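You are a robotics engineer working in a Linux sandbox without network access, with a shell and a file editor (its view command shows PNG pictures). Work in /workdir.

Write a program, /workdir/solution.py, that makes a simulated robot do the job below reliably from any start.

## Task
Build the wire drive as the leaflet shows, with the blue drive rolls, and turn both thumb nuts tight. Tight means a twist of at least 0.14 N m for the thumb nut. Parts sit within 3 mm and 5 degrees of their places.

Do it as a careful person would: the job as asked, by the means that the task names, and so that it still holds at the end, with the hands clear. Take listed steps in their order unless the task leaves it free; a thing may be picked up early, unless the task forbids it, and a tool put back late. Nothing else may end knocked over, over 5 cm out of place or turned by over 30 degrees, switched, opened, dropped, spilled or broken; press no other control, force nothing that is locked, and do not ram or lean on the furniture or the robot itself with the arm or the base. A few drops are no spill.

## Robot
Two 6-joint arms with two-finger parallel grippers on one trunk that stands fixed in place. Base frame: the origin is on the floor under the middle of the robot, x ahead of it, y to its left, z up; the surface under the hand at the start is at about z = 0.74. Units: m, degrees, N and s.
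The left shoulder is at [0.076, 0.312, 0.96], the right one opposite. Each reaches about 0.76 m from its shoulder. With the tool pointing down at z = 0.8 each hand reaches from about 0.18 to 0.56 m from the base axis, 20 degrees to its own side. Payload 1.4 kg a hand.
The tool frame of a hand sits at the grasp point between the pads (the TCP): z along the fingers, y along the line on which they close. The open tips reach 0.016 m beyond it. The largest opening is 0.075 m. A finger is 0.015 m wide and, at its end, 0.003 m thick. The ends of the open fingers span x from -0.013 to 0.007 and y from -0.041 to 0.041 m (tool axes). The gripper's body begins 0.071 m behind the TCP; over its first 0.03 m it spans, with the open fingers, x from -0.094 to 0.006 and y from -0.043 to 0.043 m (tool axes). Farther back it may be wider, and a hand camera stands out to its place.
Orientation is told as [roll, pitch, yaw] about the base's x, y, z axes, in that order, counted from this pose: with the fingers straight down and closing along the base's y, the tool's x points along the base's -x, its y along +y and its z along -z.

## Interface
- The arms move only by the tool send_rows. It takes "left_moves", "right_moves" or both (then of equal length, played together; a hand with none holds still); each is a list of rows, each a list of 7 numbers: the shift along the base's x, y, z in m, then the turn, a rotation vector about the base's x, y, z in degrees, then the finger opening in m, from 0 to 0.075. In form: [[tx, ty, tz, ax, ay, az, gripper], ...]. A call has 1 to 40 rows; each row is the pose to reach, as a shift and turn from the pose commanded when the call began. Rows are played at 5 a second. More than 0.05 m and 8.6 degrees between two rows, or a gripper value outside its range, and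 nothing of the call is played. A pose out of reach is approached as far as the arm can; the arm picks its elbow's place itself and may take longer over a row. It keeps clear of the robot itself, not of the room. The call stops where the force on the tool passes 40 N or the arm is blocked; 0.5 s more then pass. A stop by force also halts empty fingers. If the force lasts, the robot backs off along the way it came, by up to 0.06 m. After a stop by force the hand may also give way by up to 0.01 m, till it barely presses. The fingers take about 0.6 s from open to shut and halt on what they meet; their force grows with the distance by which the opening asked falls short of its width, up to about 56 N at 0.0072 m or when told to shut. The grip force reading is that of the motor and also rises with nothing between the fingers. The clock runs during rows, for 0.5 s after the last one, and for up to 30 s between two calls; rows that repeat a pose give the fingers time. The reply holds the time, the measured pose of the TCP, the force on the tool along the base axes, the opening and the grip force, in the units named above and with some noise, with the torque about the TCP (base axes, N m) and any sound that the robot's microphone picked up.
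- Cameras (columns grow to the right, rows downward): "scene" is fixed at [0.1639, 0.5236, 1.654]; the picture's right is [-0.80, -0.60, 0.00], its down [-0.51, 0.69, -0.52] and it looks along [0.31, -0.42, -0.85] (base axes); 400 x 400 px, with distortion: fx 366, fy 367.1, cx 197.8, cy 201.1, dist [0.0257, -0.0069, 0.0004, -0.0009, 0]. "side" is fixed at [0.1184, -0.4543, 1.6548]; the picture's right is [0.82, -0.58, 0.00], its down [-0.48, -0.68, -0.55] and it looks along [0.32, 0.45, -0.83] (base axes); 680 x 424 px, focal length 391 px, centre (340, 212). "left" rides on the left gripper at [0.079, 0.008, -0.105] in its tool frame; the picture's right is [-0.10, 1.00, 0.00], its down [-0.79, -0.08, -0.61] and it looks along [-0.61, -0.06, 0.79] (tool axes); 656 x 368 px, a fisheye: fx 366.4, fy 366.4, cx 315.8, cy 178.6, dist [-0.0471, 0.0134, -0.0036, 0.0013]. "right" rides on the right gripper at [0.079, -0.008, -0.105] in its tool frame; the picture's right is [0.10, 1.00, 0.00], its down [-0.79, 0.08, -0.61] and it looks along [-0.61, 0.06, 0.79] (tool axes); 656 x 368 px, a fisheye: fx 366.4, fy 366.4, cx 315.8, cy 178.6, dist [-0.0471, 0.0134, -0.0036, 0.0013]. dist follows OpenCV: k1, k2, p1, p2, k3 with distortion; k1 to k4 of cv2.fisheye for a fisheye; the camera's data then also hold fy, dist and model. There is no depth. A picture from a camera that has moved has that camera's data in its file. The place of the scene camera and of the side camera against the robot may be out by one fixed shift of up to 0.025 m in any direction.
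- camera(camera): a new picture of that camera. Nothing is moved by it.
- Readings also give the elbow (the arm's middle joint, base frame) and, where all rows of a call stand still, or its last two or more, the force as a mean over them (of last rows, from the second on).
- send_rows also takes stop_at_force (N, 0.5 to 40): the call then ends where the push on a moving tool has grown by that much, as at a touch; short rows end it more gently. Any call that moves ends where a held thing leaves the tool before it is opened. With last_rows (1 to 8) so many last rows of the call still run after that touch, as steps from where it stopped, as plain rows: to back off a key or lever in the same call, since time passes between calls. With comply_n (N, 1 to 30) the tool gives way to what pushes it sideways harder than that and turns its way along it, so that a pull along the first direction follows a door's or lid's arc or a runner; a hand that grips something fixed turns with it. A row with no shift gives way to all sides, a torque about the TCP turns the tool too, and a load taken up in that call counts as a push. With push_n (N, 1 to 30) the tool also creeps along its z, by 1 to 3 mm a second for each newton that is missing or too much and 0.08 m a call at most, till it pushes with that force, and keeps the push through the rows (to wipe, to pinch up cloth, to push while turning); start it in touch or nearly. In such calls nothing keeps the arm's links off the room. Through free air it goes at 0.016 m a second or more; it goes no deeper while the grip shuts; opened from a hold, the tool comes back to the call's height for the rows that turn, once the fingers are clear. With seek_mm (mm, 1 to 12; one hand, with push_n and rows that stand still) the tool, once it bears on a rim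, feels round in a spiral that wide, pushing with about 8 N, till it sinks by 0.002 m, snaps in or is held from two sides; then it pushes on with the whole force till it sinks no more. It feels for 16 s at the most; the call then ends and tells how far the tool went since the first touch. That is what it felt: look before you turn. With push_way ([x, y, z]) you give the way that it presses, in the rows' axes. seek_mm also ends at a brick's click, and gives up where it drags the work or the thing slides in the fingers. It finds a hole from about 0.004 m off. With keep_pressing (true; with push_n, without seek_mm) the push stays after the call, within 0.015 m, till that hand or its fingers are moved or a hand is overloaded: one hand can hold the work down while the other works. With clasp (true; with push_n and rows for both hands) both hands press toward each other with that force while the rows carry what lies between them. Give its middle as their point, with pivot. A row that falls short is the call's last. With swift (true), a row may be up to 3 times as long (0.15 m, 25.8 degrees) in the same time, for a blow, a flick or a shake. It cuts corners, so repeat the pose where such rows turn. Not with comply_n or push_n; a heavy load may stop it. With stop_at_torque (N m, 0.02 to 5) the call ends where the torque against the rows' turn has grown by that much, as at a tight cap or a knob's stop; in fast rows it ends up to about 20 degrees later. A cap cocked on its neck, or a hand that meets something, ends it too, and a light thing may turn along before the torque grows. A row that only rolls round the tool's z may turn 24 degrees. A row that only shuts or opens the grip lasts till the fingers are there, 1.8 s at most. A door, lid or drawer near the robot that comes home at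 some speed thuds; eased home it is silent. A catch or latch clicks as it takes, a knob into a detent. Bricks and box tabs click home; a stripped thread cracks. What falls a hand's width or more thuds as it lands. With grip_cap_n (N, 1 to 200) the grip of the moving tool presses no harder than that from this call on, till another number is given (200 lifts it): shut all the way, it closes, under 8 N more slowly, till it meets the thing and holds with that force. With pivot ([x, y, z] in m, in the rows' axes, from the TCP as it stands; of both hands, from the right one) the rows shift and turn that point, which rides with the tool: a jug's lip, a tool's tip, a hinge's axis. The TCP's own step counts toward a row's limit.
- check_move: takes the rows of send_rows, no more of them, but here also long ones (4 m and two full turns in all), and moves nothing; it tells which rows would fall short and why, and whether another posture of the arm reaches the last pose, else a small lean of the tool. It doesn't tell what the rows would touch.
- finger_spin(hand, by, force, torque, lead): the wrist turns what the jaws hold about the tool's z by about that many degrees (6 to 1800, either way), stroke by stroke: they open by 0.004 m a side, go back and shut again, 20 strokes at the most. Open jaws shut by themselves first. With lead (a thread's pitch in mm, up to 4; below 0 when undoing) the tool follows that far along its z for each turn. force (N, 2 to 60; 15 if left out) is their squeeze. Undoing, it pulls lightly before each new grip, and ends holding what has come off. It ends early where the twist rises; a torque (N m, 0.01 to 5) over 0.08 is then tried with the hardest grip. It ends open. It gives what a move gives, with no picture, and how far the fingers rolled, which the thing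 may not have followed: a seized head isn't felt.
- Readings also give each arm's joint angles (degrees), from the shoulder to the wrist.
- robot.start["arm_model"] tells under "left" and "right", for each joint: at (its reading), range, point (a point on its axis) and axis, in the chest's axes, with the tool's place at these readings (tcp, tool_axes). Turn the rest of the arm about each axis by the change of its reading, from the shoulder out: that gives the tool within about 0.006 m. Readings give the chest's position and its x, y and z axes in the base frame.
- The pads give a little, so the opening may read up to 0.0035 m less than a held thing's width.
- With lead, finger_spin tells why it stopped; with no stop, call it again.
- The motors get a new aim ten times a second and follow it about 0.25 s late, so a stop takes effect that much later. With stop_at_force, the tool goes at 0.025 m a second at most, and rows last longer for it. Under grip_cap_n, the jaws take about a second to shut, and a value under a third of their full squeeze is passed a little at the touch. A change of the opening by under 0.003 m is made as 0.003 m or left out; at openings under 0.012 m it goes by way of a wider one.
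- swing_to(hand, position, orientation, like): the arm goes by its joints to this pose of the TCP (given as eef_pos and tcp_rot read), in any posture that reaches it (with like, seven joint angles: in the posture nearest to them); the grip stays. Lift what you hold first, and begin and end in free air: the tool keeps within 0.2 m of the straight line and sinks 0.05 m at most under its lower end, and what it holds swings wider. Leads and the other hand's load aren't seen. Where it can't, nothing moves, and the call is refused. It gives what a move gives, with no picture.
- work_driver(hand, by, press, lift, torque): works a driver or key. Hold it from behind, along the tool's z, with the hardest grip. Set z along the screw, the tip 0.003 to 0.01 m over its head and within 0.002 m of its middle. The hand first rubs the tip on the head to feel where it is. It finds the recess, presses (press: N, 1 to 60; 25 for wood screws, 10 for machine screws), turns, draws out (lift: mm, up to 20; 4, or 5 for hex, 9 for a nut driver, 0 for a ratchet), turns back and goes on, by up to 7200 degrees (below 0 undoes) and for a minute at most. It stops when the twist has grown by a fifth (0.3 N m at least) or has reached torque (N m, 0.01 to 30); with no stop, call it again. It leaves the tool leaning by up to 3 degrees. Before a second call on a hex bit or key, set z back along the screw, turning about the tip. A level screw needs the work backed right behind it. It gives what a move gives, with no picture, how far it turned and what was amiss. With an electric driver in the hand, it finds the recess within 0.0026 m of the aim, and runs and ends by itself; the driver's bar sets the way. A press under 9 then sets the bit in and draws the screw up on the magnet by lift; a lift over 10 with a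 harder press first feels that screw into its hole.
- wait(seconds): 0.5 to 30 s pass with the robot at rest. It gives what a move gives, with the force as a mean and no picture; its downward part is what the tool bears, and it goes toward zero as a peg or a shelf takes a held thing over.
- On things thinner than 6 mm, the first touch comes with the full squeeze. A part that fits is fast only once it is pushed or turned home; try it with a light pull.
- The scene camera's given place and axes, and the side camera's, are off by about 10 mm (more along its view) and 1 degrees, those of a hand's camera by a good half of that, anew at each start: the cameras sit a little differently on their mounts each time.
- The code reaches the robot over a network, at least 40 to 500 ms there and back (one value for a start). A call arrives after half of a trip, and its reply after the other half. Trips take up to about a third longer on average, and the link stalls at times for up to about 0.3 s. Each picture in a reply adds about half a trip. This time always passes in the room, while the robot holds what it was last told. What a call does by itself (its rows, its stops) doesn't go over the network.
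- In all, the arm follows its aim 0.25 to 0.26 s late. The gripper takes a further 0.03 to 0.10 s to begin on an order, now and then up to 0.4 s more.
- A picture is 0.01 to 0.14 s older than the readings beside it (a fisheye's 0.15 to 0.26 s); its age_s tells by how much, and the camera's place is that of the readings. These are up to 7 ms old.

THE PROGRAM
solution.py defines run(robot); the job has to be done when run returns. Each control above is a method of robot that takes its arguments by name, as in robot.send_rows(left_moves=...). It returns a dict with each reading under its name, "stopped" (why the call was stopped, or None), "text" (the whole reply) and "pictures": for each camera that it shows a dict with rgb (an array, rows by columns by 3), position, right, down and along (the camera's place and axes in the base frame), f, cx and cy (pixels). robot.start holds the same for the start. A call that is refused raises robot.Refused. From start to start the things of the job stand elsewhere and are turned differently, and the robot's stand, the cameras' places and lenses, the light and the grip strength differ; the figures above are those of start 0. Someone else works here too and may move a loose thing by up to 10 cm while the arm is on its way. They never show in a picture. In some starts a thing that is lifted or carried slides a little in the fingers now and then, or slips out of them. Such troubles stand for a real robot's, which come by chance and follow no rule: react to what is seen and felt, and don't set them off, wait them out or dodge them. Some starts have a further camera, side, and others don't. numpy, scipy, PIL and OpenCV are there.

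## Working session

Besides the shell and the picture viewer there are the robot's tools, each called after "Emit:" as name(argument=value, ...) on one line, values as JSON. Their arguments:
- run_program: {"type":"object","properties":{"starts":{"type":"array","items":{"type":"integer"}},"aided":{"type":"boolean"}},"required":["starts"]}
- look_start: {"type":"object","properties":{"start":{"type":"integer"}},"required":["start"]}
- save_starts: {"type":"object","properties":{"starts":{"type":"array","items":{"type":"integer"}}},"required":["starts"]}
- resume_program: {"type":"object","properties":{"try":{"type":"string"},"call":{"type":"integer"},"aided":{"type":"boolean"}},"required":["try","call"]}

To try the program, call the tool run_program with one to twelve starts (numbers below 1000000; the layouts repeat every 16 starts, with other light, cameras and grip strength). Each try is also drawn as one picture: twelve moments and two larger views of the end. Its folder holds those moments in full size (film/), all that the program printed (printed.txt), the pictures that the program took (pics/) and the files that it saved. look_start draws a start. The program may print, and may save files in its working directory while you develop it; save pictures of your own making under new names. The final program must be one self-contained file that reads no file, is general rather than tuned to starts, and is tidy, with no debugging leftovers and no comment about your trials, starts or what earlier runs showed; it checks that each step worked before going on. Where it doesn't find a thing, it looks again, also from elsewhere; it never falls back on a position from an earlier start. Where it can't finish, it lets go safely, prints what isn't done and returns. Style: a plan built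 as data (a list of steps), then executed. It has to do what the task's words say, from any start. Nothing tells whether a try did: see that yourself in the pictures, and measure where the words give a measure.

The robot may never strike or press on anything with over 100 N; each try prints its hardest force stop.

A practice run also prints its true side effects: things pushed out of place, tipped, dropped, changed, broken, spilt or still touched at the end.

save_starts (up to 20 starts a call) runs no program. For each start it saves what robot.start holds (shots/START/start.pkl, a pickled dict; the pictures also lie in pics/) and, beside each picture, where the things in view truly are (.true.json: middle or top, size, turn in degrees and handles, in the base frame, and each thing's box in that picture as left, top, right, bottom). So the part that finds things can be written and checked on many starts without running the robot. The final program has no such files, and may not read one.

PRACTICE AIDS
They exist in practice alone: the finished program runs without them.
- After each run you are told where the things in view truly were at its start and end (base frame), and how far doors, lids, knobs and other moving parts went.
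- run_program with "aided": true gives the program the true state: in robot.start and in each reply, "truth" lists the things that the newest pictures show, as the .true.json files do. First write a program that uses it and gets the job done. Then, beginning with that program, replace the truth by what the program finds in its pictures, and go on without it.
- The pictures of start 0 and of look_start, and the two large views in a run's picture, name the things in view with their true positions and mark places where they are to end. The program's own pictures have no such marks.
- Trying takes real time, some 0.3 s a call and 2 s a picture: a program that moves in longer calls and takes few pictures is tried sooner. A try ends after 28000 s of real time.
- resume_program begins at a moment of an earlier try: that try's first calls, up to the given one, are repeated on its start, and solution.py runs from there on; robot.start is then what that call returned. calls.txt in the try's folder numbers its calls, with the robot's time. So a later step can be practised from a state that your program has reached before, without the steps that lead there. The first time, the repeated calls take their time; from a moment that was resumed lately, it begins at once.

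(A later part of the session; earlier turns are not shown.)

```bash
cd /workdir && cat src/g_find.py src/h_bench.py src/i_grips.py
```

```text
# ---------------------------------------------------------------- finding things on the green mat

SURE, LIKELY = 0.45, 0.32


def tints(view):
    """Per pixel, against the mat: the logarithms of red / green, of blue / green and of the brightness."""
    logs = np.log(cv2.GaussianBlur(view.rgb.astype(np.float32), (0, 0), 0.7) + 4)
    raw = np.dstack([logs[..., 0] - logs[..., 1], logs[..., 2] - logs[..., 1], logs[..., 1]])
    sample = raw[::3, ::3].reshape(-1, 3)
    green = -(sample[:, 0] + sample[:, 1]) / 2
    sample = sample[(green > 0.13) & (green < 0.33) & (sample[:, 0] < -0.02) & (sample[:, 1] < -0.08) & (sample[:, 2] > 3.6)]
    return raw - np.float32(np.median(sample, axis=0) if len(sample) > 200 else (-0.2, -0.25, 4.6))


def plate_guesses(views, count=3):
    """Likely places of the plate, best first: a grey rectangle with mat all round. It may lie the other way round."""
    cell = 4.0
    xs, ys = np.arange(60, 900, cell), np.arange(-760, 760, cell)
    grid = np.dstack([*np.meshgrid(xs, ys), np.full((len(ys), len(xs)), TABLE_HEIGHT - TABLE)])
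    grey, mat, seen = np.zeros((3,) + grid.shape[:2], np.float32)
    for view in views:
        u, v, light = cv2.split(tints(view))
        pixels = view.project(grid).astype(np.float32)
        free = view.inside(pixels) & (apply(inv(view.frame), grid)[..., 2] > 50)
        for shape, place in view.covers:
            free[free] = ~shape.hides(apply(inv(place), view.frame[:3, 3]), apply(inv(place), grid[free]), 1.0)
        free &= cv2.remap(light, pixels, None, cv2.INTER_LINEAR) > -0.6
        for total, mask in ((grey, (np.hypot(u - 0.3, v - 0.13) < 0.16) & (light < 0.85)), (mat, np.hypot(u, v) < 0.12)):
            total += free * cv2.remap(mask.astype(np.float32), pixels, None, cv2.INTER_LINEAR)
        seen += free
    grey, mat = (2 * grey - seen) / (seen + 0.2), (mat - 0.7 * grey) / (seen + 0.2)
    x, y = np.meshgrid(*[np.arange(-40, 41) * cell] * 2)
    yaws, scores = np.arange(-180, 0, 5), []
    for a in np.radians(yaws):
        out = np.maximum(np.abs(x * math.cos(a) + y * math.sin(a)) - 88, np.abs(y * math.cos(a) - x * math.sin(a)) - 60)
        inner, rim = np.float32(out < 0), np.float32((out > 0) & (out < 30))
        scores.append(cv2.filter2D(grey, -1, inner / inner.sum()) + cv2.filter2D(mat, -1, rim / rim.sum()))
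    best, guesses = np.max(scores, axis=0), []
    for _ in range(count):
        row, column = np.unravel_index(best.argmax(), best.shape)
        guesses.append(pose(grid[row, column], turn("z", yaws[np.argmax([s[row, column] for s in scores])])))
        best[norm(grid - grid[row, column], axis=2) < 100] = -9
    return guesses


def colours(view, solids):
    """The colour of every second pixel; HIDDEN where the hand or one of the solids shows."""
    u, v, light = cv2.split(np.ascontiguousarray(tints(view)[::2, ::2]))
    grey, gold = np.hypot(u - 0.28, v - 0.1) < 0.2, (v < -0.4) & (u > 0.1)
    tests = {MAT: (np.hypot(u, v) < 0.12) & (light > -1.1), BLUE: (v > 0.36) & (u < 0.2), GREEN: (u < -0.25) & (v < -0.1),
             RED: (u > 0.85), YELLOW: gold & (light > 0.1), BRASS: gold, STEEL: grey & (light > -0.55), BLACK: grey | (light < -1.1)}
    labels = np.select(list(tests.values()), list(tests), OTHER).astype(np.uint8)
    pixels = np.dstack(np.meshgrid(*(np.arange(1, n, 4) for n in view.size)))
    hidden = np.zeros(pixels.shape[:2], bool)
    for shape, place in list(view.covers) + list(solids):
        hidden |= silhouette(view, shape, place, pixels, 2.0)
    labels[cv2.resize(hidden.astype(np.uint8), labels.shape[::-1], interpolation=cv2.INTER_NEAREST) > 0] = HIDDEN
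    return labels


def silhouette(view, shape, place, pixels, grow=0.0):
    back = inv(place)
    eye = apply(back, view.frame[:3, 3])
    return shape.hides(eye, eye + 2000 * view.rays(pixels.reshape(-1, 2)) @ back[:3, :3].T, grow).reshape(pixels.shape[:-1])


class Survey:
    """What several pictures show of the table round the plate, leaving out the solids that are known."""

    CELL = 4.0

    def __init__(self, views, plate, solids):
        self.views, self.plate, self.solids = views, plate, solids
        self.labels = [colours(view, solids) for view in views]
        self.cells = np.dstack(np.meshgrid(np.arange(-580, 581, self.CELL), np.arange(-320, 421, self.CELL)))

    def shares(self, height):
        """Per colour and cell at this height, the weight of the pictures that show that colour there."""
        points = apply(self.plate, np.dstack([self.cells, np.full(self.cells.shape[:2], TABLE + height)]))
        total = np.zeros((HIDDEN,) + points.shape[:2], np.float32)
        for view, labels in zip(self.views, self.labels):
            seen = apply(inv(view.frame), points)
            found = cv2.remap(labels, (view.pixels(seen) / 2).astype(np.float32), None, cv2.INTER_NEAREST, borderValue=HIDDEN)
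            weight = np.where(seen[..., 2] > 0, (300 / norm(seen, axis=2)) ** 3, 0)
            total += (found == np.arange(HIDDEN)[:, None, None]) * weight.astype(np.float32)
        return total

    def leaflet(self):
        """Its foot is a straight edge of its own length at which the mat ends."""
        shares = self.shares(0)
        mat = (np.minimum(4 * shares[MAT], shares.sum(0)) * 2 - shares.sum(0)) / (shares.sum(0) + 0.03)
        x, y = np.meshgrid(*[np.arange(-64, 65) * self.CELL] * 2)
        yaws, scores = np.arange(-30, 31, 2), []
        for a in np.radians(yaws):
            side, back = np.abs(x * math.cos(a) + y * math.sin(a)) - 210, y * math.cos(a) - x * math.sin(a)
            paper = np.float32((side < 0) & (back > 0) & (back < 40))
            rim = np.float32((side < 30) & (back > -24) & (back < 40)) - paper
            scores.append(cv2.filter2D(mat, -1, rim / rim.sum() - paper / paper.sum()) * (self.cells[..., 1] > 70))
        k, row, column = np.unravel_index(np.argmax(scores), np.shape(scores))
        guess = self.plate @ shift(*self.cells[row, column], TABLE) @ turn("z", yaws[k])
        return upright(fit(self.views, LEAFLET, guess, belief((15, 8, 1), (0.2, 0.2, 2)), self.solids, sigmas=(5, 3, 2)).place)

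    def bare(self):
        """Points near the plate that have mat, or loose things on it, all round them."""
        shares = self.shares(0)
        mat = np.uint8(shares[MAT] > 0.5 * shares.sum(0))
        mat = cv2.erode(cv2.morphologyEx(mat, cv2.MORPH_CLOSE, np.ones((21, 21), np.uint8)), np.ones((17, 17), np.uint8))
        cells = self.cells[::10, ::10][mat[::10, ::10] > 0]
        return apply(self.plate, [(*cell, TABLE) for cell in cells if norm(cell) < 330] or np.zeros((0, 3)))

    def spots(self, shares, colours):
        """Places on the table where a patch of these colours stands out, the plainest first."""
        share = shares[list(colours)].sum(0) / (shares.sum(0) + 0.03)
        around = cv2.GaussianBlur(shares[MAT] / (shares.sum(0) + 0.03), (0, 0), 10)
        peak = cv2.GaussianBlur(share, (0, 0), 1.8) - cv2.GaussianBlur(share, (0, 0), 8)
        tops = (peak >= cv2.dilate(peak, np.ones((11, 11), np.uint8))) & (peak > 0.1) & (around > 0.2)
        return [apply(self.plate, (*cell, TABLE)) for cell in self.cells[tops][np.argsort(-peak[tops])]]

    def shown(self, k, points):
        """The share of the points that picture k shows."""
        seen = apply(inv(self.views[k].frame), points)
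        pixels = self.views[k].pixels(seen)
        free = self.views[k].inside(pixels) & (seen[:, 2] > 0)
        free[free] = self.labels[k][tuple((pixels[free, ::-1] / 2).astype(int).T)] != HIDDEN
        return free.mean()

    def best_views(self, point, count):
        def worth(k):
            eye = self.views[k].frame[:3, 3]
            around = point + 25 * np.array(list(itertools.product((-1, 0, 1), (-1, 0, 1), (0, 1))))
            return self.shown(k, around) ** 3 * max(eye[2] - point[2], 1) ** 0.5 / norm(eye - point) ** 2.5

        order = sorted(range(len(self.views)), key=worth, reverse=True)[:count]
        return [k for k in order if worth(k) > 0.2 * worth(order[0])]

    def match(self, kind, point, poses):
        """Those of the poses, slid about near the point, whose silhouettes cover the most of the kind's colours."""
        slides = np.dstack(np.meshgrid(*[np.arange(-32, 33, 2.0)] * 2))
        middle = point + (0, 0, kind.shape.centre[2])
        places = [pose(point) @ p for p in poses]
        totals, areas = np.zeros((len(poses),) + slides.shape[:2]), np.zeros(len(poses))
        for k in self.best_views(point, 3):
            view, worth = self.views[k], kind.worth[self.labels[k]]
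            centre = view.project(middle)
            scale = view.focal[0] / norm(view.frame[:3, 3] - middle)
            r = int(kind.shape.radius * scale * 0.62) + 3
            moves = (view.project(middle + np.dstack([slides, 0 * slides[..., 0]])) - centre) / 2
            reach = int(np.abs(moves).max()) + 2
            patch = cv2.getRectSubPix(np.pad(worth, 1), (2 * (r + reach) + 1,) * 2, tuple(centre / 2 + 1))
            pixels = centre + 2.0 * np.dstack(np.meshgrid(*[np.arange(-r, r + 1)] * 2))
            for n, place in enumerate(places):
                inner = silhouette(view, kind.shape, place, pixels).astype(np.float32)
                rim = cv2.dilate(inner, np.ones((5, 5), np.uint8)) - inner
                answer = cv2.matchTemplate(patch, inner, cv2.TM_CCORR) - 0.5 * cv2.matchTemplate(np.maximum(patch, 0), rim, cv2.TM_CCORR)
                totals[n] += cv2.remap(answer, (moves + reach).astype(np.float32), None, cv2.INTER_LINEAR)
                areas[n] += inner.sum()
        tops = totals.reshape(len(poses), -1)
        return [(tops[n].max() / max(areas[n], 1), tops[n].max(), shift(*slides.reshape(-1, 2)[tops[n].argmax()]) @ places[n])
                for n in np.argsort(-tops.max(1))]

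    def identify(self, kind, point, down=None):
        """The thing of this kind, upright or with that side down, that best explains what shows at the point; or None."""
        matches, things = self.match(kind, point, kind.poses(down)), []
        for fill, cover, place in matches[:4]:
            if fill > 0.2 and cover > 0.8 * matches[0][1]:
                prior = belief((4, 4, 2), (0.5, 0.5, 8) if down is None else (3, 3, 8), place)
                fits = [search(self.views[k], kind.shape, [place], 5, prior, self.solids, 1, (2.5, 1.6, 1))
                        for k in self.best_views(apply(place, kind.shape.centre), 3)]
                fits = sorted(fits, key=lambda f: -f.score * min(1, f.length / 100))[:2]
                if fits:
                    score = np.mean([f.score for f in fits]) + 0.3 * (fill - 0.65) - 0.04 * (down is not None)
                    things.append(Thing(kind, fits[0].place, score))
        return max(things, key=lambda thing: thing.score, default=None)

    def best_at(self, kind, point, shaken):
        """The same over all the ways in which it can rest, if it has been shaken."""
        things = filter(None, [self.identify(kind, point, down) for down in (None, *FALLS[kind] * shaken)])
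        return max(things, key=lambda thing: thing.score, default=None)

    def things(self, wanted, shaken=()):
        """The most likely places of things of the wanted kinds. The shaken kinds may have fallen over."""
        shares, found = self.shares(8), []
        for kind in (k for k in KINDS if k in wanted):
            for point in self.spots(shares, (YELLOW, BRASS) if kind.colours[0] in (YELLOW, BRASS) else kind.colours[:1])[:10]:
                sure = [t for t in found if t.score > SURE]
                if sum(t.kind is kind for t in sure) < wanted.count(kind) and not any(t.covers(point) for t in sure):
                    found += filter(None, [self.best_at(kind, point, kind in shaken)])
        chosen = []
        for thing in sorted(found, key=lambda t: -t.score):
            room = sum(t.kind is thing.kind for t in chosen) < wanted.count(thing.kind)
            if room and not any(t.covers(thing.middle) or thing.covers(t.middle) for t in chosen):
                chosen.append(thing)
        return chosen


# ---------------------------------------------------------------- what is known of the bench

class Bench:
    """The plate, the loose things and the fitted ones, and the arms' errors as they show against the plate."""

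    def __init__(self, arms):
        self.arms = arms
        self.plate = self.leaflet = None
        self.sights, self.loose, self.fitted, self.bare = [], [], {}, []

    @property
    def table(self):
        return self.plate[2, 3] + TABLE

    def assembly(self, plate=None, without=None):
        plate = self.plate if plate is None else plate
        return [(PLATE, plate)] + [(t.kind.shape, plate @ t.place) for t in self.fitted.values() if t is not without]

    def fixtures(self):
        return [(PLATFORM, np.eye(4))] + ([] if self.leaflet is None else [(LEAFLET, self.leaflet)])

    def solids(self, without=None):
        loose = [(t.kind.shape, t.place) for t in self.loose if t is not without and not t.lost]
        return self.assembly(without=without) + self.fixtures() + loose

    def add_sight(self, view, found):
        """Takes in one more view of the plate, and fits the plate's place and both arms' errors to all of them."""
        weight = inv(inv(found.information + belief(50, 20)) * 2 + inv(belief(0.3, 0.1)))
        self.plate = self.plate if self.sights else upright(found.place)
        self.sights.append((view.arm, view.readings, inv(found.place) @ view.tool, weight))
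        state = np.r_[self.plate[:3, 3], heading(self.plate), np.concatenate([arm.errors for arm in self.arms])]
        usual = np.r_[0, 0, TABLE_HEIGHT - TABLE, 0, np.tile(USUAL_ERRORS, len(self.arms))]
        prior = block_diag(np.diag([0, 0, 1.5 ** -2, 0]), *[inv(ERROR_SPREADS @ ERROR_SPREADS.T)] * len(self.arms))
        size = len(USUAL_ERRORS)
        for round_ in range(3):
            left, right = prior.copy(), prior @ (usual - state)
            for arm, readings, seen, weight in self.sights:
                own = np.r_[0:4, 4 + size * self.arms.index(arm) + np.arange(size)]

                def miss(x):
                    return untwist(seen @ inv(arm.true(readings, x[4:])) @ pose(x[:3], turn("z", x[3])))

                now = miss(state[own])
                slope = np.array([miss(state[own] + 0.01 * e) - now for e in np.eye(4 + size)]).T * 100
                trust = weight / (1 + now @ weight @ now / 40) if round_ else weight
                left[np.ix_(own, own)] += slope.T @ trust @ slope
                right[own] -= slope.T @ trust @ now
            state = state + np.linalg.solve(left, right)
        self.plate = pose(state[:3], turn("z", state[3]))
        for arm, errors in zip(self.arms, state[4:].reshape(-1, size)):
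            arm.set_errors(errors)

    def room(self, points, without=None, enough=20.0):
        """The least distance of the points from the table and from all that stands on it or hangs over it."""
        table = min(self.table, math.inf if without is None else without.place[2, 3])
< truncated lines 254-266 >
...ud):
        """The corners of the lowest way up, across and down on which these points of the tool keep clear."""
        routes = []
        for pull, level in itertools.product((0, 90, 180), TABLE_HEIGHT + np.array([62, 100, 116, 145, 185, 235])):
            first, last = (arm.drawn_in(shift(z=max(0, level - apply(end, cloud)[:, 2].min())) @ end) for end in (arm.aim, goal))
            across = arm.way(last, begin=first, step=20)
            middle = across[len(across) // 2]
            corners = [first] + [pose(unit((arm.chain.base - middle[:3, 3]) * (1, 1, 0)) * pull) @ middle] * (pull > 0) + [last]
            tools = [first] + arm.way(*corners[1:], begin=first, step=20)
            routes.append((min(self.room(apply(tool, cloud)) for tool in tools), corners))
            if routes[-1][0] > 14:
                break
        return max(routes, key=lambda route: route[0])[1]

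    def travel(self, arm, goal, opening=None):
        """Sends the other arm home, then takes this one over all that is in the way to the goal."""
        for other in self.arms:
            if other is not arm and norm(other.aim[:3, 3] - other.home[:3, 3]) > 30:
                self.move(other, other.home)
        self.move(arm, goal, opening)
        arm.rest()

    def move(self, arm, goal, opening=None):
        cloud, load = arm.cloud(max(arm.opening, opening or 0)), arm.load
        if load is not None:
            cloud = np.vstack([cloud, apply(load.held, load.kind.shape.skin[::3])])
        corners = []
        for corner in self.route(arm, goal, cloud):
            if min(norm(corner[:3, 3] - end[:3, 3]) for end in (arm.aim, goal)) > 3:
                corners += [corner] * 3
        arm.go(*corners, goal, opening=opening, step=40.0 if load is None else 24.0)


# ---------------------------------------------------------------- choosing arm and grip

TILTS = (-24, -16, -8, 0, 8, 16, 24, 28, 32, 36, 40, 44, 48, 52, 56, 60, 64)
PICKING_GAP, TIGHT_GAP, PLACING_GAP = 14, 9, 7
START_TURN = 25


class Grip:
    """The tool's pose in a part's frame. Grips of one style differ only by a turn that the part doesn't show.

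    A block can also be held askew, by two of its edges. A slanted grip comes and goes along the fingers.
    A fallen part can also be held by its top and foot; ends is then the frame in which closing, tilt and floor count.
    """

    def __init__(self, kind, closing, tilt, floor, back=0, ends=None, slanted=False):
        self.frame = shift(*kind.hold) if ends is None else ends
        self.width, self.flat = (kind.width(closing), kind.flat and closing in kind.widths) if ends is None else (kind.height - 0.3, True)
        tool = pointing(closing, tilt)
        tips, pad = apply(tool, ((7, 0, TIP), (-3, 0, TIP))), apply(tool, (1, 0, 12))
        self.tool = self.frame @ shift(-pad[0], -pad[1], floor - tips[:, 2].min()) @ tool @ shift(z=-back)
        self.closing, self.tilt, self.floor, self.slanted = closing, tilt, floor, slanted
        self.style = (tilt, floor, back, 0 if kind.round else closing)
        self.cost = ((tilt - 10) / 22) ** 2 + (floor - kind.floors[0]) / 6 + 3 * slanted


def raised(tool, rise, slanted):
    """The tool lifted by this much. Slanted, it first backs out, as from under the plate's rim."""
    return pose(tool[:3, 2] * (-2, -2, 0) * min(rise, 12) * slanted + (0, 0, rise)) @ tool


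def clears(kind, grip, gaps):
    """Tells whether only the pads touch the part."""
    tools = [raised(grip.tool, rise, True) for rise in ((0, 4, 8, 12, 20) if grip.slanted else (0,))]
    return all(kind.shape.distance(apply(tool, hand_cloud(round(grip.width + gap)))).min() > 0.9 for tool in tools for gap in gaps)


@functools.lru_cache(maxsize=None)
def grips_of(kind):
    grips = [Grip(kind, *choice) for choice in itertools.product(kind.widths, TILTS, kind.floors)]
    return [grip for grip in grips if clears(kind, grip, (5, PICKING_GAP))]


@functools.lru_cache(maxsize=None)
def odd_grips(kind):
    """Grips that do only to move a part out of an awkward place."""
    choices = list(itertools.product((*kind.widths, *kind.skews), TILTS, kind.floors))
    grips = [Grip(kind, *choice) for choice in choices if choice[0] in kind.skews]
    grips += [Grip(kind, *choice, back=2, slanted=True) for choice in choices if choice[1] >= 24]
    return [grip for grip in grips if clears(kind, grip, (5, TIGHT_GAP))]


def strain(arm, tool):
    """How awkward this pose is for the arm: 0 is easy, from 1 on it is out of bounds."""
    q, (low, high) = arm.angles(tool), arm.chain.range.T
    stretch = (34 - arm.spare(q)) / (34 - LEAST_BEND)
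    if stretch >= 1:
        return stretch
    margin = min(np.r_[np.delete(angles - low, 2), high - angles].min() for angles in (q, arm.readings(q)))
    wrist = apply(tool, arm.chain.wrist) - arm.chain.base
    return max(0.0, stretch, (22 - margin) / 18, (260 - norm(wrist[:2])) / 100)


def effort(arm, tool):
    worst, q = strain(arm, tool), arm.angles(tool)
    return math.inf if worst >= 1 else 3 * worst ** 2 + (q[5] / 110) ** 2 + (max(0, 75 - arm.chain.bend(q)) / 70) ** 2


def cost_of(bench, arm, tool, opening, without, slanted=False):
    """The effort of this pose, and more where the hand comes near to something, there or on its way up."""
    cost = effort(arm, tool)
    if cost == math.inf:
        return cost
    cloud = arm.cloud(opening)
    tools = [raised(tool, rise, slanted) for rise in (0, 6, 12, 25)] + [arm.drawn_in(raised(tool, rise, slanted)) for rise in (50, 90)]
    room = bench.room(np.vstack([apply(t, cloud) for t in tools]), without, 7.0)
    return math.inf if room < 0.8 else cost + (7 - room) ** 2 / 10


def blindness(bench, thing, place, eye):
    """The share of the thing that other things would hide from this eye."""
    points = apply(place, thing.kind.shape.skin[::9])
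    hidden = np.zeros(len(points), bool)
    for shape, where in bench.solids(thing):
        hidden |= shape.hides(apply(inv(where), eye), apply(inv(where), points))
    return hidden.mean()


def cost_at(bench, arm, thing, place, grip, gap):
    """The cost of holding the thing at this place: more where the camera can't see it, or such a grip has failed."""
    tool = place @ grip.tool
    cost = cost_of(bench, arm, tool, grip.width + gap, thing, grip.slanted)
    if cost < math.inf:
        cost += 4 * blindness(bench, thing, place, (tool @ arm.mount)[:3, 3]) ** 2
        cost += sum(1.5 for other, tried in thing.failures if other is arm and angle(tool @ inv(tried)) < 25)
    return cost


def holds(bench, thing, place, gap):
    """The arms and grips that can hold the thing at this place, as (cost, arm, grip), best first.

    On the plate the elbow has to be well bent, also while a nut is turned: a stretched arm follows badly.
    """
    options, grips = [], grips_of(thing.kind) + (odd_grips(thing.kind) if gap == TIGHT_GAP and not thing.fallen else [])
    for arm, grip in itertools.product(bench.arms, grips):
        cost = cost_at(bench, arm, thing, place, grip, gap) + grip.cost / 2
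        if cost < math.inf:
            if gap == PLACING_GAP:
                tools = [place @ turn("z", a) @ grip.tool for a in ((-START_TURN, START_TURN) if thing.kind is NUT else (0,))]
                cost += max(max(0, 39 - arm.chain.bend(arm.angles(t))) ** 2 / 60 + 20 * (strain(arm, t) >= 1) for t in tools)
            options.append((cost, arm, grip))
    return sorted(options, key=lambda option: option[0])


class Way:
    """One carry: this arm takes the thing with this grip and brings it to the end, which is its seat if final."""

    def __init__(self, cost, arm, grip, thing, end, final=True):
        self.cost, self.arm, self.grip, self.thing, self.end, self.final = cost, arm, grip, thing, end, final


def direct_ways(thing, end, takes, puts):
    best = {(arm, grip.style): (cost, grip) for cost, arm, grip in reversed(puts)}
    return [Way(cost + best[arm, grip.style][0], arm, grip, thing, end @ turn("z", best[arm, grip.style][1].closing - grip.closing))
            for cost, arm, grip in takes if (arm, grip.style) in best]


def free_places(bench, thing):
    """Places on bare mat, each in several turns, where the thing would be well clear of all else."""
    kind = thing.kind
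    around = 34 + kind.shape.radius
    ring = np.array([(r * math.cos(a), r * math.sin(a), 6) for r in np.linspace(0, around, 5) for a in np.arange(24) * math.pi / 12])
    return [pose(point, upright(thing.place)) @ turn("z", yaw)
            for point in bench.bare if bench.room(point + ring, thing) > 2 for yaw in range(0, 360, 45)]


def relay_ways(bench, thing, takes, puts, gap):
    """Ways to set the thing down where one of the grips in puts can take it up again."""
    def varied(options):
        return list({(arm, grip.tilt, grip.closing // 90): (cost, arm, grip) for cost, arm, grip in reversed(options[:80])}.values())

    def best(options, place):
        return min(((cost + effort(arm, place @ grip.tool), cost, arm, grip) for cost, arm, grip in options), key=lambda o: o[0])

    takes, puts = (sorted(varied(options), key=lambda o: o[0])[:8] for options in (takes, puts))
    standing = thing.kind.tipped((0, 0, 0))
    legs = sorted(((best(takes, place @ standing), best(puts, place @ standing), place @ standing) for place in free_places(bench, thing)),
                  key=lambda leg: leg[0][0] + leg[1][0] + norm(leg[2][:2, 3] - thing.place[:2, 3]) / 500)
    return [Way(sum(cost + cost_of(bench, arm, place @ grip.tool, grip.width + gap, thing) for _, cost, arm, grip in (first, last)),
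                first[2], first[3], thing, place, False) for first, last, place in legs[:20]]


def fallen_grips(thing, closing, tilt, gap, ends=None):
    """The grips of this closing and tilt whose pads get hold of a fallen thing, as (cost, grip), best first."""
    kind, lowest, options = thing.kind, thing.kind.levels(thing.place)[0], []
    for floor, back in itertools.product(np.arange(kind.height, -8, -2.5), (0, 3, 6)):
        grip = Grip(kind, closing, tilt, floor, back, ends)
        cloud, pads = hand_cloud(round(grip.width + gap)), itertools.product((-2, 2, 6), (1 - grip.width / 2, grip.width / 2 - 1), (7, 11, 15))
        touch = np.mean(kind.shape.distance(apply(grip.tool, list(pads))) < 0.3)
        if touch >= 0.3 and apply(thing.place @ grip.tool, cloud)[:, 2].min() > lowest + 1:
            clear = min(kind.shape.distance(apply(pose(thing.place[2, :3] * rise) @ grip.tool, cloud)).min() for rise in (0, 6, 12, 20))
            options += [(2 * (1 - touch) + max(0, 3 - clear) ** 2 / 2, grip)] * bool(clear > 1)
    return sorted(options, key=lambda option: option[0])


def end_grips(thing, gap):
    """The best grips by top and foot of a thing that lies on its side."""
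    kind, up = thing.kind, unit(thing.place[2, :3] * (1, 1, 0) + 1e-9)
    middle = np.array([*kind.hold, kind.height / 2])
    ends = pose(middle - up * (apply(thing.place, middle)[2] - kind.levels(thing.place)[0]), np.c_[(-up[1], up[0], 0), (0, 0, 1), up])
    return [option for closing, tilt in itertools.product((0, 180), TILTS) if abs(thing.place[2, 2]) < 0.2
            for option in fallen_grips(thing, closing, tilt, gap, ends)[:1]]


def turned_up(thing, grips, gap):
    """The ways to set a fallen thing down from these grips, as (cost, grip, pose): nearly upright, or on its side if it is upside down."""
    for (cost, grip), slant in itertools.product(grips, range(0, 19, 3)):
        end = thing.kind.tipped(grip.tool[:3, 1] * math.radians(math.copysign(slant + 90 * (lean(thing.place) > 135), grip.tilt)))
        if apply(end @ grip.tool, hand_cloud(round(grip.width + gap)))[:, 2].min() > 4:
            yield cost + (slant / 12) ** 2, grip, end


def righting_ways(bench, thing, relay, gap):
    """Ways to stand a fallen thing up on the mat; or to lay it elsewhere first, where that is much easier."""
    def takes(options):
        found = [(cost + cost_at(bench, arm, thing, thing.place, grip, gap), arm, grip, end)
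                 for cost, grip, end in options for arm in bench.arms]
        return sorted((take for take in found if take[0] < math.inf), key=lambda take: take[0])[:8]

    def carries(options, ahead):
        legs = sorted(((cost + later + norm(place[:2, 3] - thing.place[:2, 3]) / 500, effort(arm, place @ end @ grip.tool), arm, grip, place @ end)
                       for place, later in zip(places, ahead) for cost, arm, grip, end in options), key=lambda leg: leg[0] + leg[1])
        return [Way(cost + 5 + cost_of(bench, arm, end @ grip.tool, grip.width + gap, thing), arm, grip, thing, end, False)
                for cost, _, arm, grip, end in legs[:60]]

    places, turns, moves = free_places(bench, thing), [], end_grips(thing, gap)
    lying = inv(pose((*thing.middle[:2], thing.kind.levels(thing.place)[0]), upright(thing.place))) @ thing.place
    for closing, tilt in itertools.product(thing.kind.widths, range(-178, 180, 4)):
        _, across, along = (thing.place @ pointing(closing, tilt))[2, :3]
        if abs(across) < 0.2 and along < -0.55:
            grips = fallen_grips(thing, closing, tilt, gap)
            moves += grips[:1]
            turns += sorted(turned_up(thing, grips[:6], gap), key=lambda option: option[0])[:1]
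    ways = carries(takes(turns), np.zeros(len(places)))
    if min((way.cost for way in ways), default=math.inf) > (13 if relay else 1e6):
        turns = sorted(turns, key=lambda option: option[0])[:6]
        ahead = [min(((cost + effort(arm, place @ lying @ grip.tool), cost, arm, grip) for cost, grip, _ in turns for arm in bench.arms),
                     key=lambda option: option[0], default=(math.inf,) * 4) for place in places]
        ahead = [math.inf if guess > 6 else 3 + cost + cost_of(bench, arm, place @ lying @ grip.tool, grip.width + gap, thing)
                 for place, (guess, cost, arm, grip) in zip(places, ahead)]
        ways += carries(takes((cost, grip, lying) for cost, grip in moves), ahead)
    return ways


def best_way(bench, things, seat, relay, gap):
    """The easiest way to bring one of the things to the seat, by way of the mat where that is much easier; or None."""
    ways, options = [], []
    for thing in things:
        takes, puts = holds(bench, thing, thing.place, gap), holds(bench, thing, seat, PLACING_GAP)
        ways += direct_ways(thing, seat, takes, puts) if takes or not thing.fallen else righting_ways(bench, thing, relay, gap)
        options += [(thing, takes, puts)] * bool(takes and puts)
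    least = min((way.cost for way in ways), default=math.inf)
    for thing, takes, puts in options:
        if least == math.inf or relay and takes[0][0] + puts[0][0] + 2.5 < least:
            ways += [way for way in relay_ways(bench, thing, takes, puts, gap) if way.cost + 2.5 < least]
    return min((way for way in ways if way.cost < math.inf), key=lambda way: way.cost, default=None)
```

```bash
cd /workdir && cat src/j_scout.py src/k_plan.py
```

```text
# ---------------------------------------------------------------- looking round

# The tool's distance from the arm's foot, its height over the table, its tilt and its turn.
LOOKOUTS = ((230, 175, -8, 0), (260, 200, 0, 80), (260, 200, 0, -80), (330, 250, 3, 0), (420, 225, 8, 0))


def bearing(arm, point):
    x, y = point[:2] - arm.chain.base[:2]
    return math.degrees(math.atan2(y, x))


def viewpoint(target, yaw, tilt, distance):
    """The tool's pose from which its camera sees the target beside the fingers, from this far."""
    tool = pointing(yaw, tilt)
    return pose(target - apply(tool, (79 - 0.45 * distance, 0, -105 + 0.89 * distance)), tool)


def plate_in(view, guess, others=()):
    """The plate as the picture shows it, some centimetres and degrees from the guess at the most."""
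    starts = [nearer(view, guess, k) @ turn("z", a) for k in (0.9, 1, 1.1) for a in (-6, 0, 6)]
    return fit([view], PLATE, search(view, PLATE, starts, 70, belief(20, 5), others, 6).place, belief(20, 5), others)


def right_way_up(view, place):
    """The middle guide's place or its reverse, whichever puts its wire hole on the darker spot."""
    def darkness(guess):
        face = math.copysign(11.85, apply(inv(guess), view.frame[:3, 3])[0])
        patch = np.dstack([np.full((11, 11), face), *np.meshgrid(np.linspace(-2.5, 2.5, 11), np.linspace(18.4, 23.4, 11))])
        light = cv2.remap(tints(view)[..., 2].copy(), view.project(apply(guess, patch)).astype(np.float32), None, cv2.INTER_LINEAR)
        LOG("hole", light.min() - np.median(light))
        return light.min() - np.median(light)

    return min((place, place @ shift(z=34) @ turn("x", 180)), key=darkness)


class Scout:
    """Finds the plate, the leaflet and the loose things with the hands' cameras."""

    def __init__(self, bench):
        self.bench, self.views = bench, []

    def look_from(self, arm, tool):
        self.bench.travel(arm, tool, opening=75)
        self.views.append(arm.look())
        return self.views[-1]

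    def survey(self, solids):
        return Survey([view.arm.placed(view) for view in self.views], self.bench.plate, solids)

    def guesses(self, pictures):
        """Where the plate may be: by each fixed camera, then by a sweep of the hands."""
        for name in ("scene", "side"):
            if name in pictures:
                yield from plate_guesses([View(pictures[name])])
        for arm, side in itertools.product(self.bench.arms, (70, 35, 0, -30)):
            self.look_from(arm, arm.polar(side * arm.outward, 280, TABLE_HEIGHT + 250, 10))
        yield from plate_guesses(self.views)

    def find_plate(self, pictures):
        """Returns the arm that saw it."""
        bench = self.bench
        for guess in self.guesses(pictures):
            bench.plate = guess
            arm = min(bench.arms, key=lambda a: norm(guess[:3, 3] - a.chain.base))
            tilt = np.clip(math.degrees(math.atan2(norm((guess[:3, 3] - arm.chain.base)[:2]) - 200, 290)) - 27, 0, 35)
            view = self.look_from(arm, arm.polar(np.clip(bearing(arm, guess[:3, 3]), -90, 90), 280, TABLE_HEIGHT + 250, tilt))
            found = max((plate_in(view, guess @ turn("z", a)) for a in (0, 180)), key=lambda f: f.gain)
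            LOG("first", found.score, found.place[:3, 3], heading(found.place), lean(found.place))
            if found.score > 0.35 and found.length > 400:
                bench.add_sight(view, found)
                return arm
        raise Trouble("the plate was not found")

    def calibrate(self, arm):
        """Looks at the plate in five postures that differ as much as they can."""
        bench, centre = self.bench, self.bench.plate[:3, 3]
        tools = [viewpoint(centre, bearing(arm, centre) + yaw, tilt, distance)
                 for yaw in range(-75, 76, 15) for tilt in (0, 10, 20, 30, 38) for distance in (230, 260, 300)]
        options = [(tool, arm.angles(tool)) for tool in tools if strain(arm, tool) < 0.5 and tool[2, 3] > centre[2] + 85]
        chosen = sorted(options, key=lambda o: strain(arm, o[0]) + abs(o[1][5]) / 100 - o[0][2, 3] / 200)[:1]
        while 0 < len(chosen) < 5:
            chosen.append(max(options, key=lambda o: min(norm((o[1] - q) * (2, 2, 1, 1, 1, 0.5)) for _, q in chosen)))
        for tool, _ in chosen[:1] + sorted(chosen[1:], key=lambda o: o[1][5]):
            view = self.look_from(arm, tool)
            found = plate_in(view, bench.plate)
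            LOG("calibrate", arm.side, found.score, untwist(inv(bench.plate) @ found.place) / DEGREES)
            if found.score > 0.38:
                bench.add_sight(view, found)

    def covered(self, arm, tool, cells):
        """Which of the points the arm's camera shows well from this pose."""
        frame = tool @ arm.mount
        seen = apply(inv(frame), cells)
        good = arm.lens.inside(arm.lens.pixels(seen), 15) & (norm(seen, axis=1) < 500) & (seen[:, 2] > 0)
        for shape, place in [(hand_shape(75), tool)] + self.bench.assembly() + self.bench.fixtures():
            good[good] = ~shape.hides(apply(inv(place), frame[:3, 3]), apply(inv(place), cells[good]), 4)
        return good

    def table_points(self):
        """The table's points round the plate that an arm can reach."""
        cells = apply(self.bench.plate, [(x, y, TABLE + 10) for x in range(-500, 501, 20) for y in range(-260, 321, 20)])
        reach = np.min([norm((cells - arm.chain.base)[:, :2], axis=1) for arm in self.bench.arms], axis=0)
        return cells[(reach > 150) & (reach < 720)]

    def tour(self, arms, cells, enough):
        """Poses from which the arms add the most to what the pictures show of these points, in a handy order."""
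        options = []
        for arm, side, (radius, height, tilt, yaw) in itertools.product(arms, range(-48, 109, 12), LOOKOUTS):
            tool = arm.polar(side * arm.outward, radius, TABLE_HEIGHT + height, tilt, yaw)
            if strain(arm, tool) < 0.85 and self.bench.room(apply(tool, arm.cloud(75))) > 15:
                options.append((arm, tool, self.covered(arm, tool, cells)))
        worth = 0.25 ** sum((self.covered(view.arm, view.tool, cells) for view in self.views), np.zeros(len(cells)))
        chosen = []
        while options and len(chosen) < 12:
            arm, tool, good = options.pop(int(np.argmax([worth @ option[2] for option in options])))
            if worth @ good < enough * len(cells):
                break
            worth[good] *= 0.25
            chosen.append((arm, tool))
        return sorted(chosen, key=lambda c: (arms.index(c[0]), bearing(c[0], c[1][:3, 3]) * c[0].outward))

    def take_stock(self, pictures):
        """Finds the plate, learns the arms' errors against it, and finds all else that is on the table."""
        bench = self.bench
        first = self.find_plate(pictures)
        arms = sorted(bench.arms, key=lambda arm: arm is not first)
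        for k, arm in enumerate(arms):
            self.calibrate(arm)
            bench.leaflet = self.survey(bench.assembly()).leaflet()
            for _, tool in (stop for stop in self.tour(arms[k:], self.table_points(), 0.02) if stop[0] is arm):
                self.look_from(arm, tool)
        bench.leaflet = self.survey(bench.assembly()).leaflet()
        survey = self.survey(bench.solids())
        bench.bare = survey.bare()
        bench.loose = [Thing(kind, bench.plate) for kind in KINDS for _ in range(kind.count)]
        for thing in bench.loose:
            thing.lost = True
        self.enter_finds(survey)
        LOG("stock", self)
        self.views = []

    def enter_finds(self, survey):
        """Gives the lost things the places that the survey finds for them; they stay lost where it is doubtful."""
        lost = [thing for thing in self.bench.loose if thing.lost]
        shaken = [thing.kind for thing in lost if thing.shaken]
        for found in survey.things([thing.kind for thing in lost], shaken):
            thing = min((t for t in lost if t.kind is found.kind), key=lambda t: norm(t.middle - found.middle))
            lost.remove(thing)
            LOG("found", found.kind.name, found.score, found.place[:3, 3], heading(found.place), lean(found.place))
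            if found.score > LIKELY or thing.place is self.bench.plate:
                thing.place, thing.lost = thing.kind.like(found.place, thing.place), found.score <= LIKELY
                thing.searches *= thing.lost
                if thing.shaken and not thing.lost and (thing.fallen or thing.kind is MIDDLE_GUIDE):
                    self.examine(thing)

    def close_look(self, thing, place, lengthwise=0):
        """A close picture of the thing at this place, or None; lengthwise is the worth of looking along its x."""
        bench, middle, options = self.bench, apply(place, thing.kind.shape.centre), []
        for arm, yaw, tilt in itertools.product(bench.arms, range(0, 360, 15), (8, 20, 32)):
            tool = viewpoint(middle, yaw, tilt, 205)
            eye = (tool @ arm.mount)[:3, 3]
            if effort(arm, tool) < math.inf:
                sight = 20 * blindness(bench, thing, place, eye) - lengthwise * abs(unit(eye - middle) @ place[:3, 0])
                options.append((cost_of(bench, arm, tool, 75, None) + sight, arm, tool))
        cost, arm, tool = min(options, key=lambda option: option[0], default=(math.inf, None, None))
        if cost == math.inf:
            return None
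        bench.travel(arm, tool, opening=75)
        return arm.look()

    def examine(self, thing):
        """Looks closely at how the thing lies."""
        bench, view = self.bench, self.close_look(thing, thing.place, 10)
        if view is not None:
            self.views.append(view)
            found = self.survey(bench.solids(thing)).best_at(thing.kind, thing.middle * (1, 1, 0) + (0, 0, bench.table), True)
            LOG("examine", view, found)
            if found is not None and found.score > LIKELY:
                place = right_way_up(view, found.place) if thing.kind is MIDDLE_GUIDE else found.place
                thing.place = thing.kind.like(place, thing.place)

    def find_lost(self, needed):
        """Looks for the lost things, first where they were last, and farther afield if no part of the needed kind is at hand."""
        bench, cells = self.bench, self.table_points()
        for reach, enough in ((130, 0.12), (260, 0.05), (2000, 0.02), (2000, 0.004)):
            short = all(thing.lost for thing in bench.loose if thing.kind is needed)
            lost = [thing for thing in bench.loose if thing.lost and (thing.searches < 2 or short and thing.kind is needed)]
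            if not lost:
                break
            near = cells[np.min([norm((cells - thing.middle)[:, :2], axis=1) for thing in lost], axis=0) < reach]
            for arm, tool in self.tour(bench.arms, near, enough) if len(near) else ():
                self.look_from(arm, tool)
            for thing in lost:
                thing.searches += 1
            if self.views:
                self.enter_finds(self.survey(bench.solids()))
        self.views = []
        if all(thing.lost for thing in bench.loose if thing.kind is needed):
            raise Trouble("no %s was found" % needed.name)

    def confirm(self, view, target):
        """Makes sure that the target and its neighbours are still where they were seen."""
        bench = self.bench
        survey = Survey([view], bench.plate, bench.assembly() + bench.fixtures())
        known = [thing for thing in bench.loose if not thing.lost]
        for thing in known:
            shown = survey.shown(0, apply(thing.place, thing.kind.shape.skin[::5]))
            if norm(thing.middle - target.middle) < 140 and shown > (0.4 if thing is target else 0.9) and len(target.failures) < 3:
                foot = thing.middle - (0, 0, thing.kind.shape.centre[2])
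                fill, _, place = survey.match(thing.kind, foot, [pose(-foot) @ thing.place])[0]
                LOG("confirm", thing.kind.name, shown, fill, (place - thing.place)[:2, 3])
                if fill < 0.2 or norm((place - thing.place)[:2, 3]) > 17:
                    found = search(view, thing.kind.shape, [thing.place], 20, thing.doubt(6, 8), bench.solids(thing))
                    LOG("confirm edges", found.score)
                    thing.lost = found.score < 0.33
        if any(thing.lost for thing in known):
            raise Trouble("something has been moved")


# ---------------------------------------------------------------- the plan, in the leaflet's order

class Seat:
    """Where a part sits on the plate, and how high over that it first meets its pin or pocket.

    A part with a swing goes on turned by that many degrees and is then swung shut. A tensioner locks an arm.
    """

    def __init__(self, kind, place, entry, swing=0.0, locks=None):
        self.kind, self.place, self.entry, self.swing, self.locks = kind, place, entry, swing, locks


SEATS = {
    "small gear": Seat(SMALL_GEAR, shift(*SMALL_PIN, 0), 14.5),
    "left large gear": Seat(LARGE_GEAR, shift(*STUDS[0], 0), 28.1),
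    "right large gear": Seat(LARGE_GEAR, shift(*STUDS[1], 0), 28.1),
    "left blue roll": Seat(BLUE_ROLL, shift(*STUDS[0], 8.3), 11.7),
    "right blue roll": Seat(BLUE_ROLL, shift(*STUDS[1], 8.3), 11.7),
    "left thumb nut": Seat(NUT, shift(*STUDS[0], 20.3), 7.8),
    "right thumb nut": Seat(NUT, shift(*STUDS[1], 20.3), 7.8),
    "middle guide": Seat(MIDDLE_GUIDE, shift(*MIDDLE_POCKET, -6.5), 6.5),
    "inlet guide": Seat(INLET_GUIDE, shift(*INLET_POCKET, -6.5), 6.5),
    "left pressure arm": Seat(LEFT_ARM, shift(*ARM_PINS[0], 0), 28.9, swing=-5.0),
    "right pressure arm": Seat(RIGHT_ARM, shift(*ARM_PINS[1], 0), 28.9, swing=5.0),
    "left tensioner": Seat(TENSIONER, shift(*SIDE_PINS[0], 0), 21.0, locks="left pressure arm"),
    "right tensioner": Seat(TENSIONER, shift(*SIDE_PINS[1], 0), 21.0, locks="right pressure arm"),
}


class Step:
    """One of the job's actions, done with the part of this label."""

    def __init__(self, action, label):
        seat = SEATS[label]
        self.action, self.label = action, label
        self.kind, self.seat, self.entry, self.swing, self.locks = seat.kind, seat.place, seat.entry, seat.swing, seat.locks


PLAN = [
    Step("fit", "small gear"),
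    Step("fit", "left large gear"),
    Step("fit", "right large gear"),
    Step("fit", "left blue roll"),
    Step("fit", "right blue roll"),
    Step("start", "left thumb nut"),
    Step("tighten", "left thumb nut"),
    Step("start", "right thumb nut"),
    Step("tighten", "right thumb nut"),
    Step("fit", "middle guide"),
    Step("fit", "inlet guide"),
    Step("fit", "left pressure arm"),
    Step("fit", "right pressure arm"),
    Step("fit", "left tensioner"),
    Step("fit", "right tensioner"),
    Step("review", "left pressure arm"),
    Step("review", "left tensioner"),
    Step("review", "right pressure arm"),
    Step("review", "right tensioner"),
]
```

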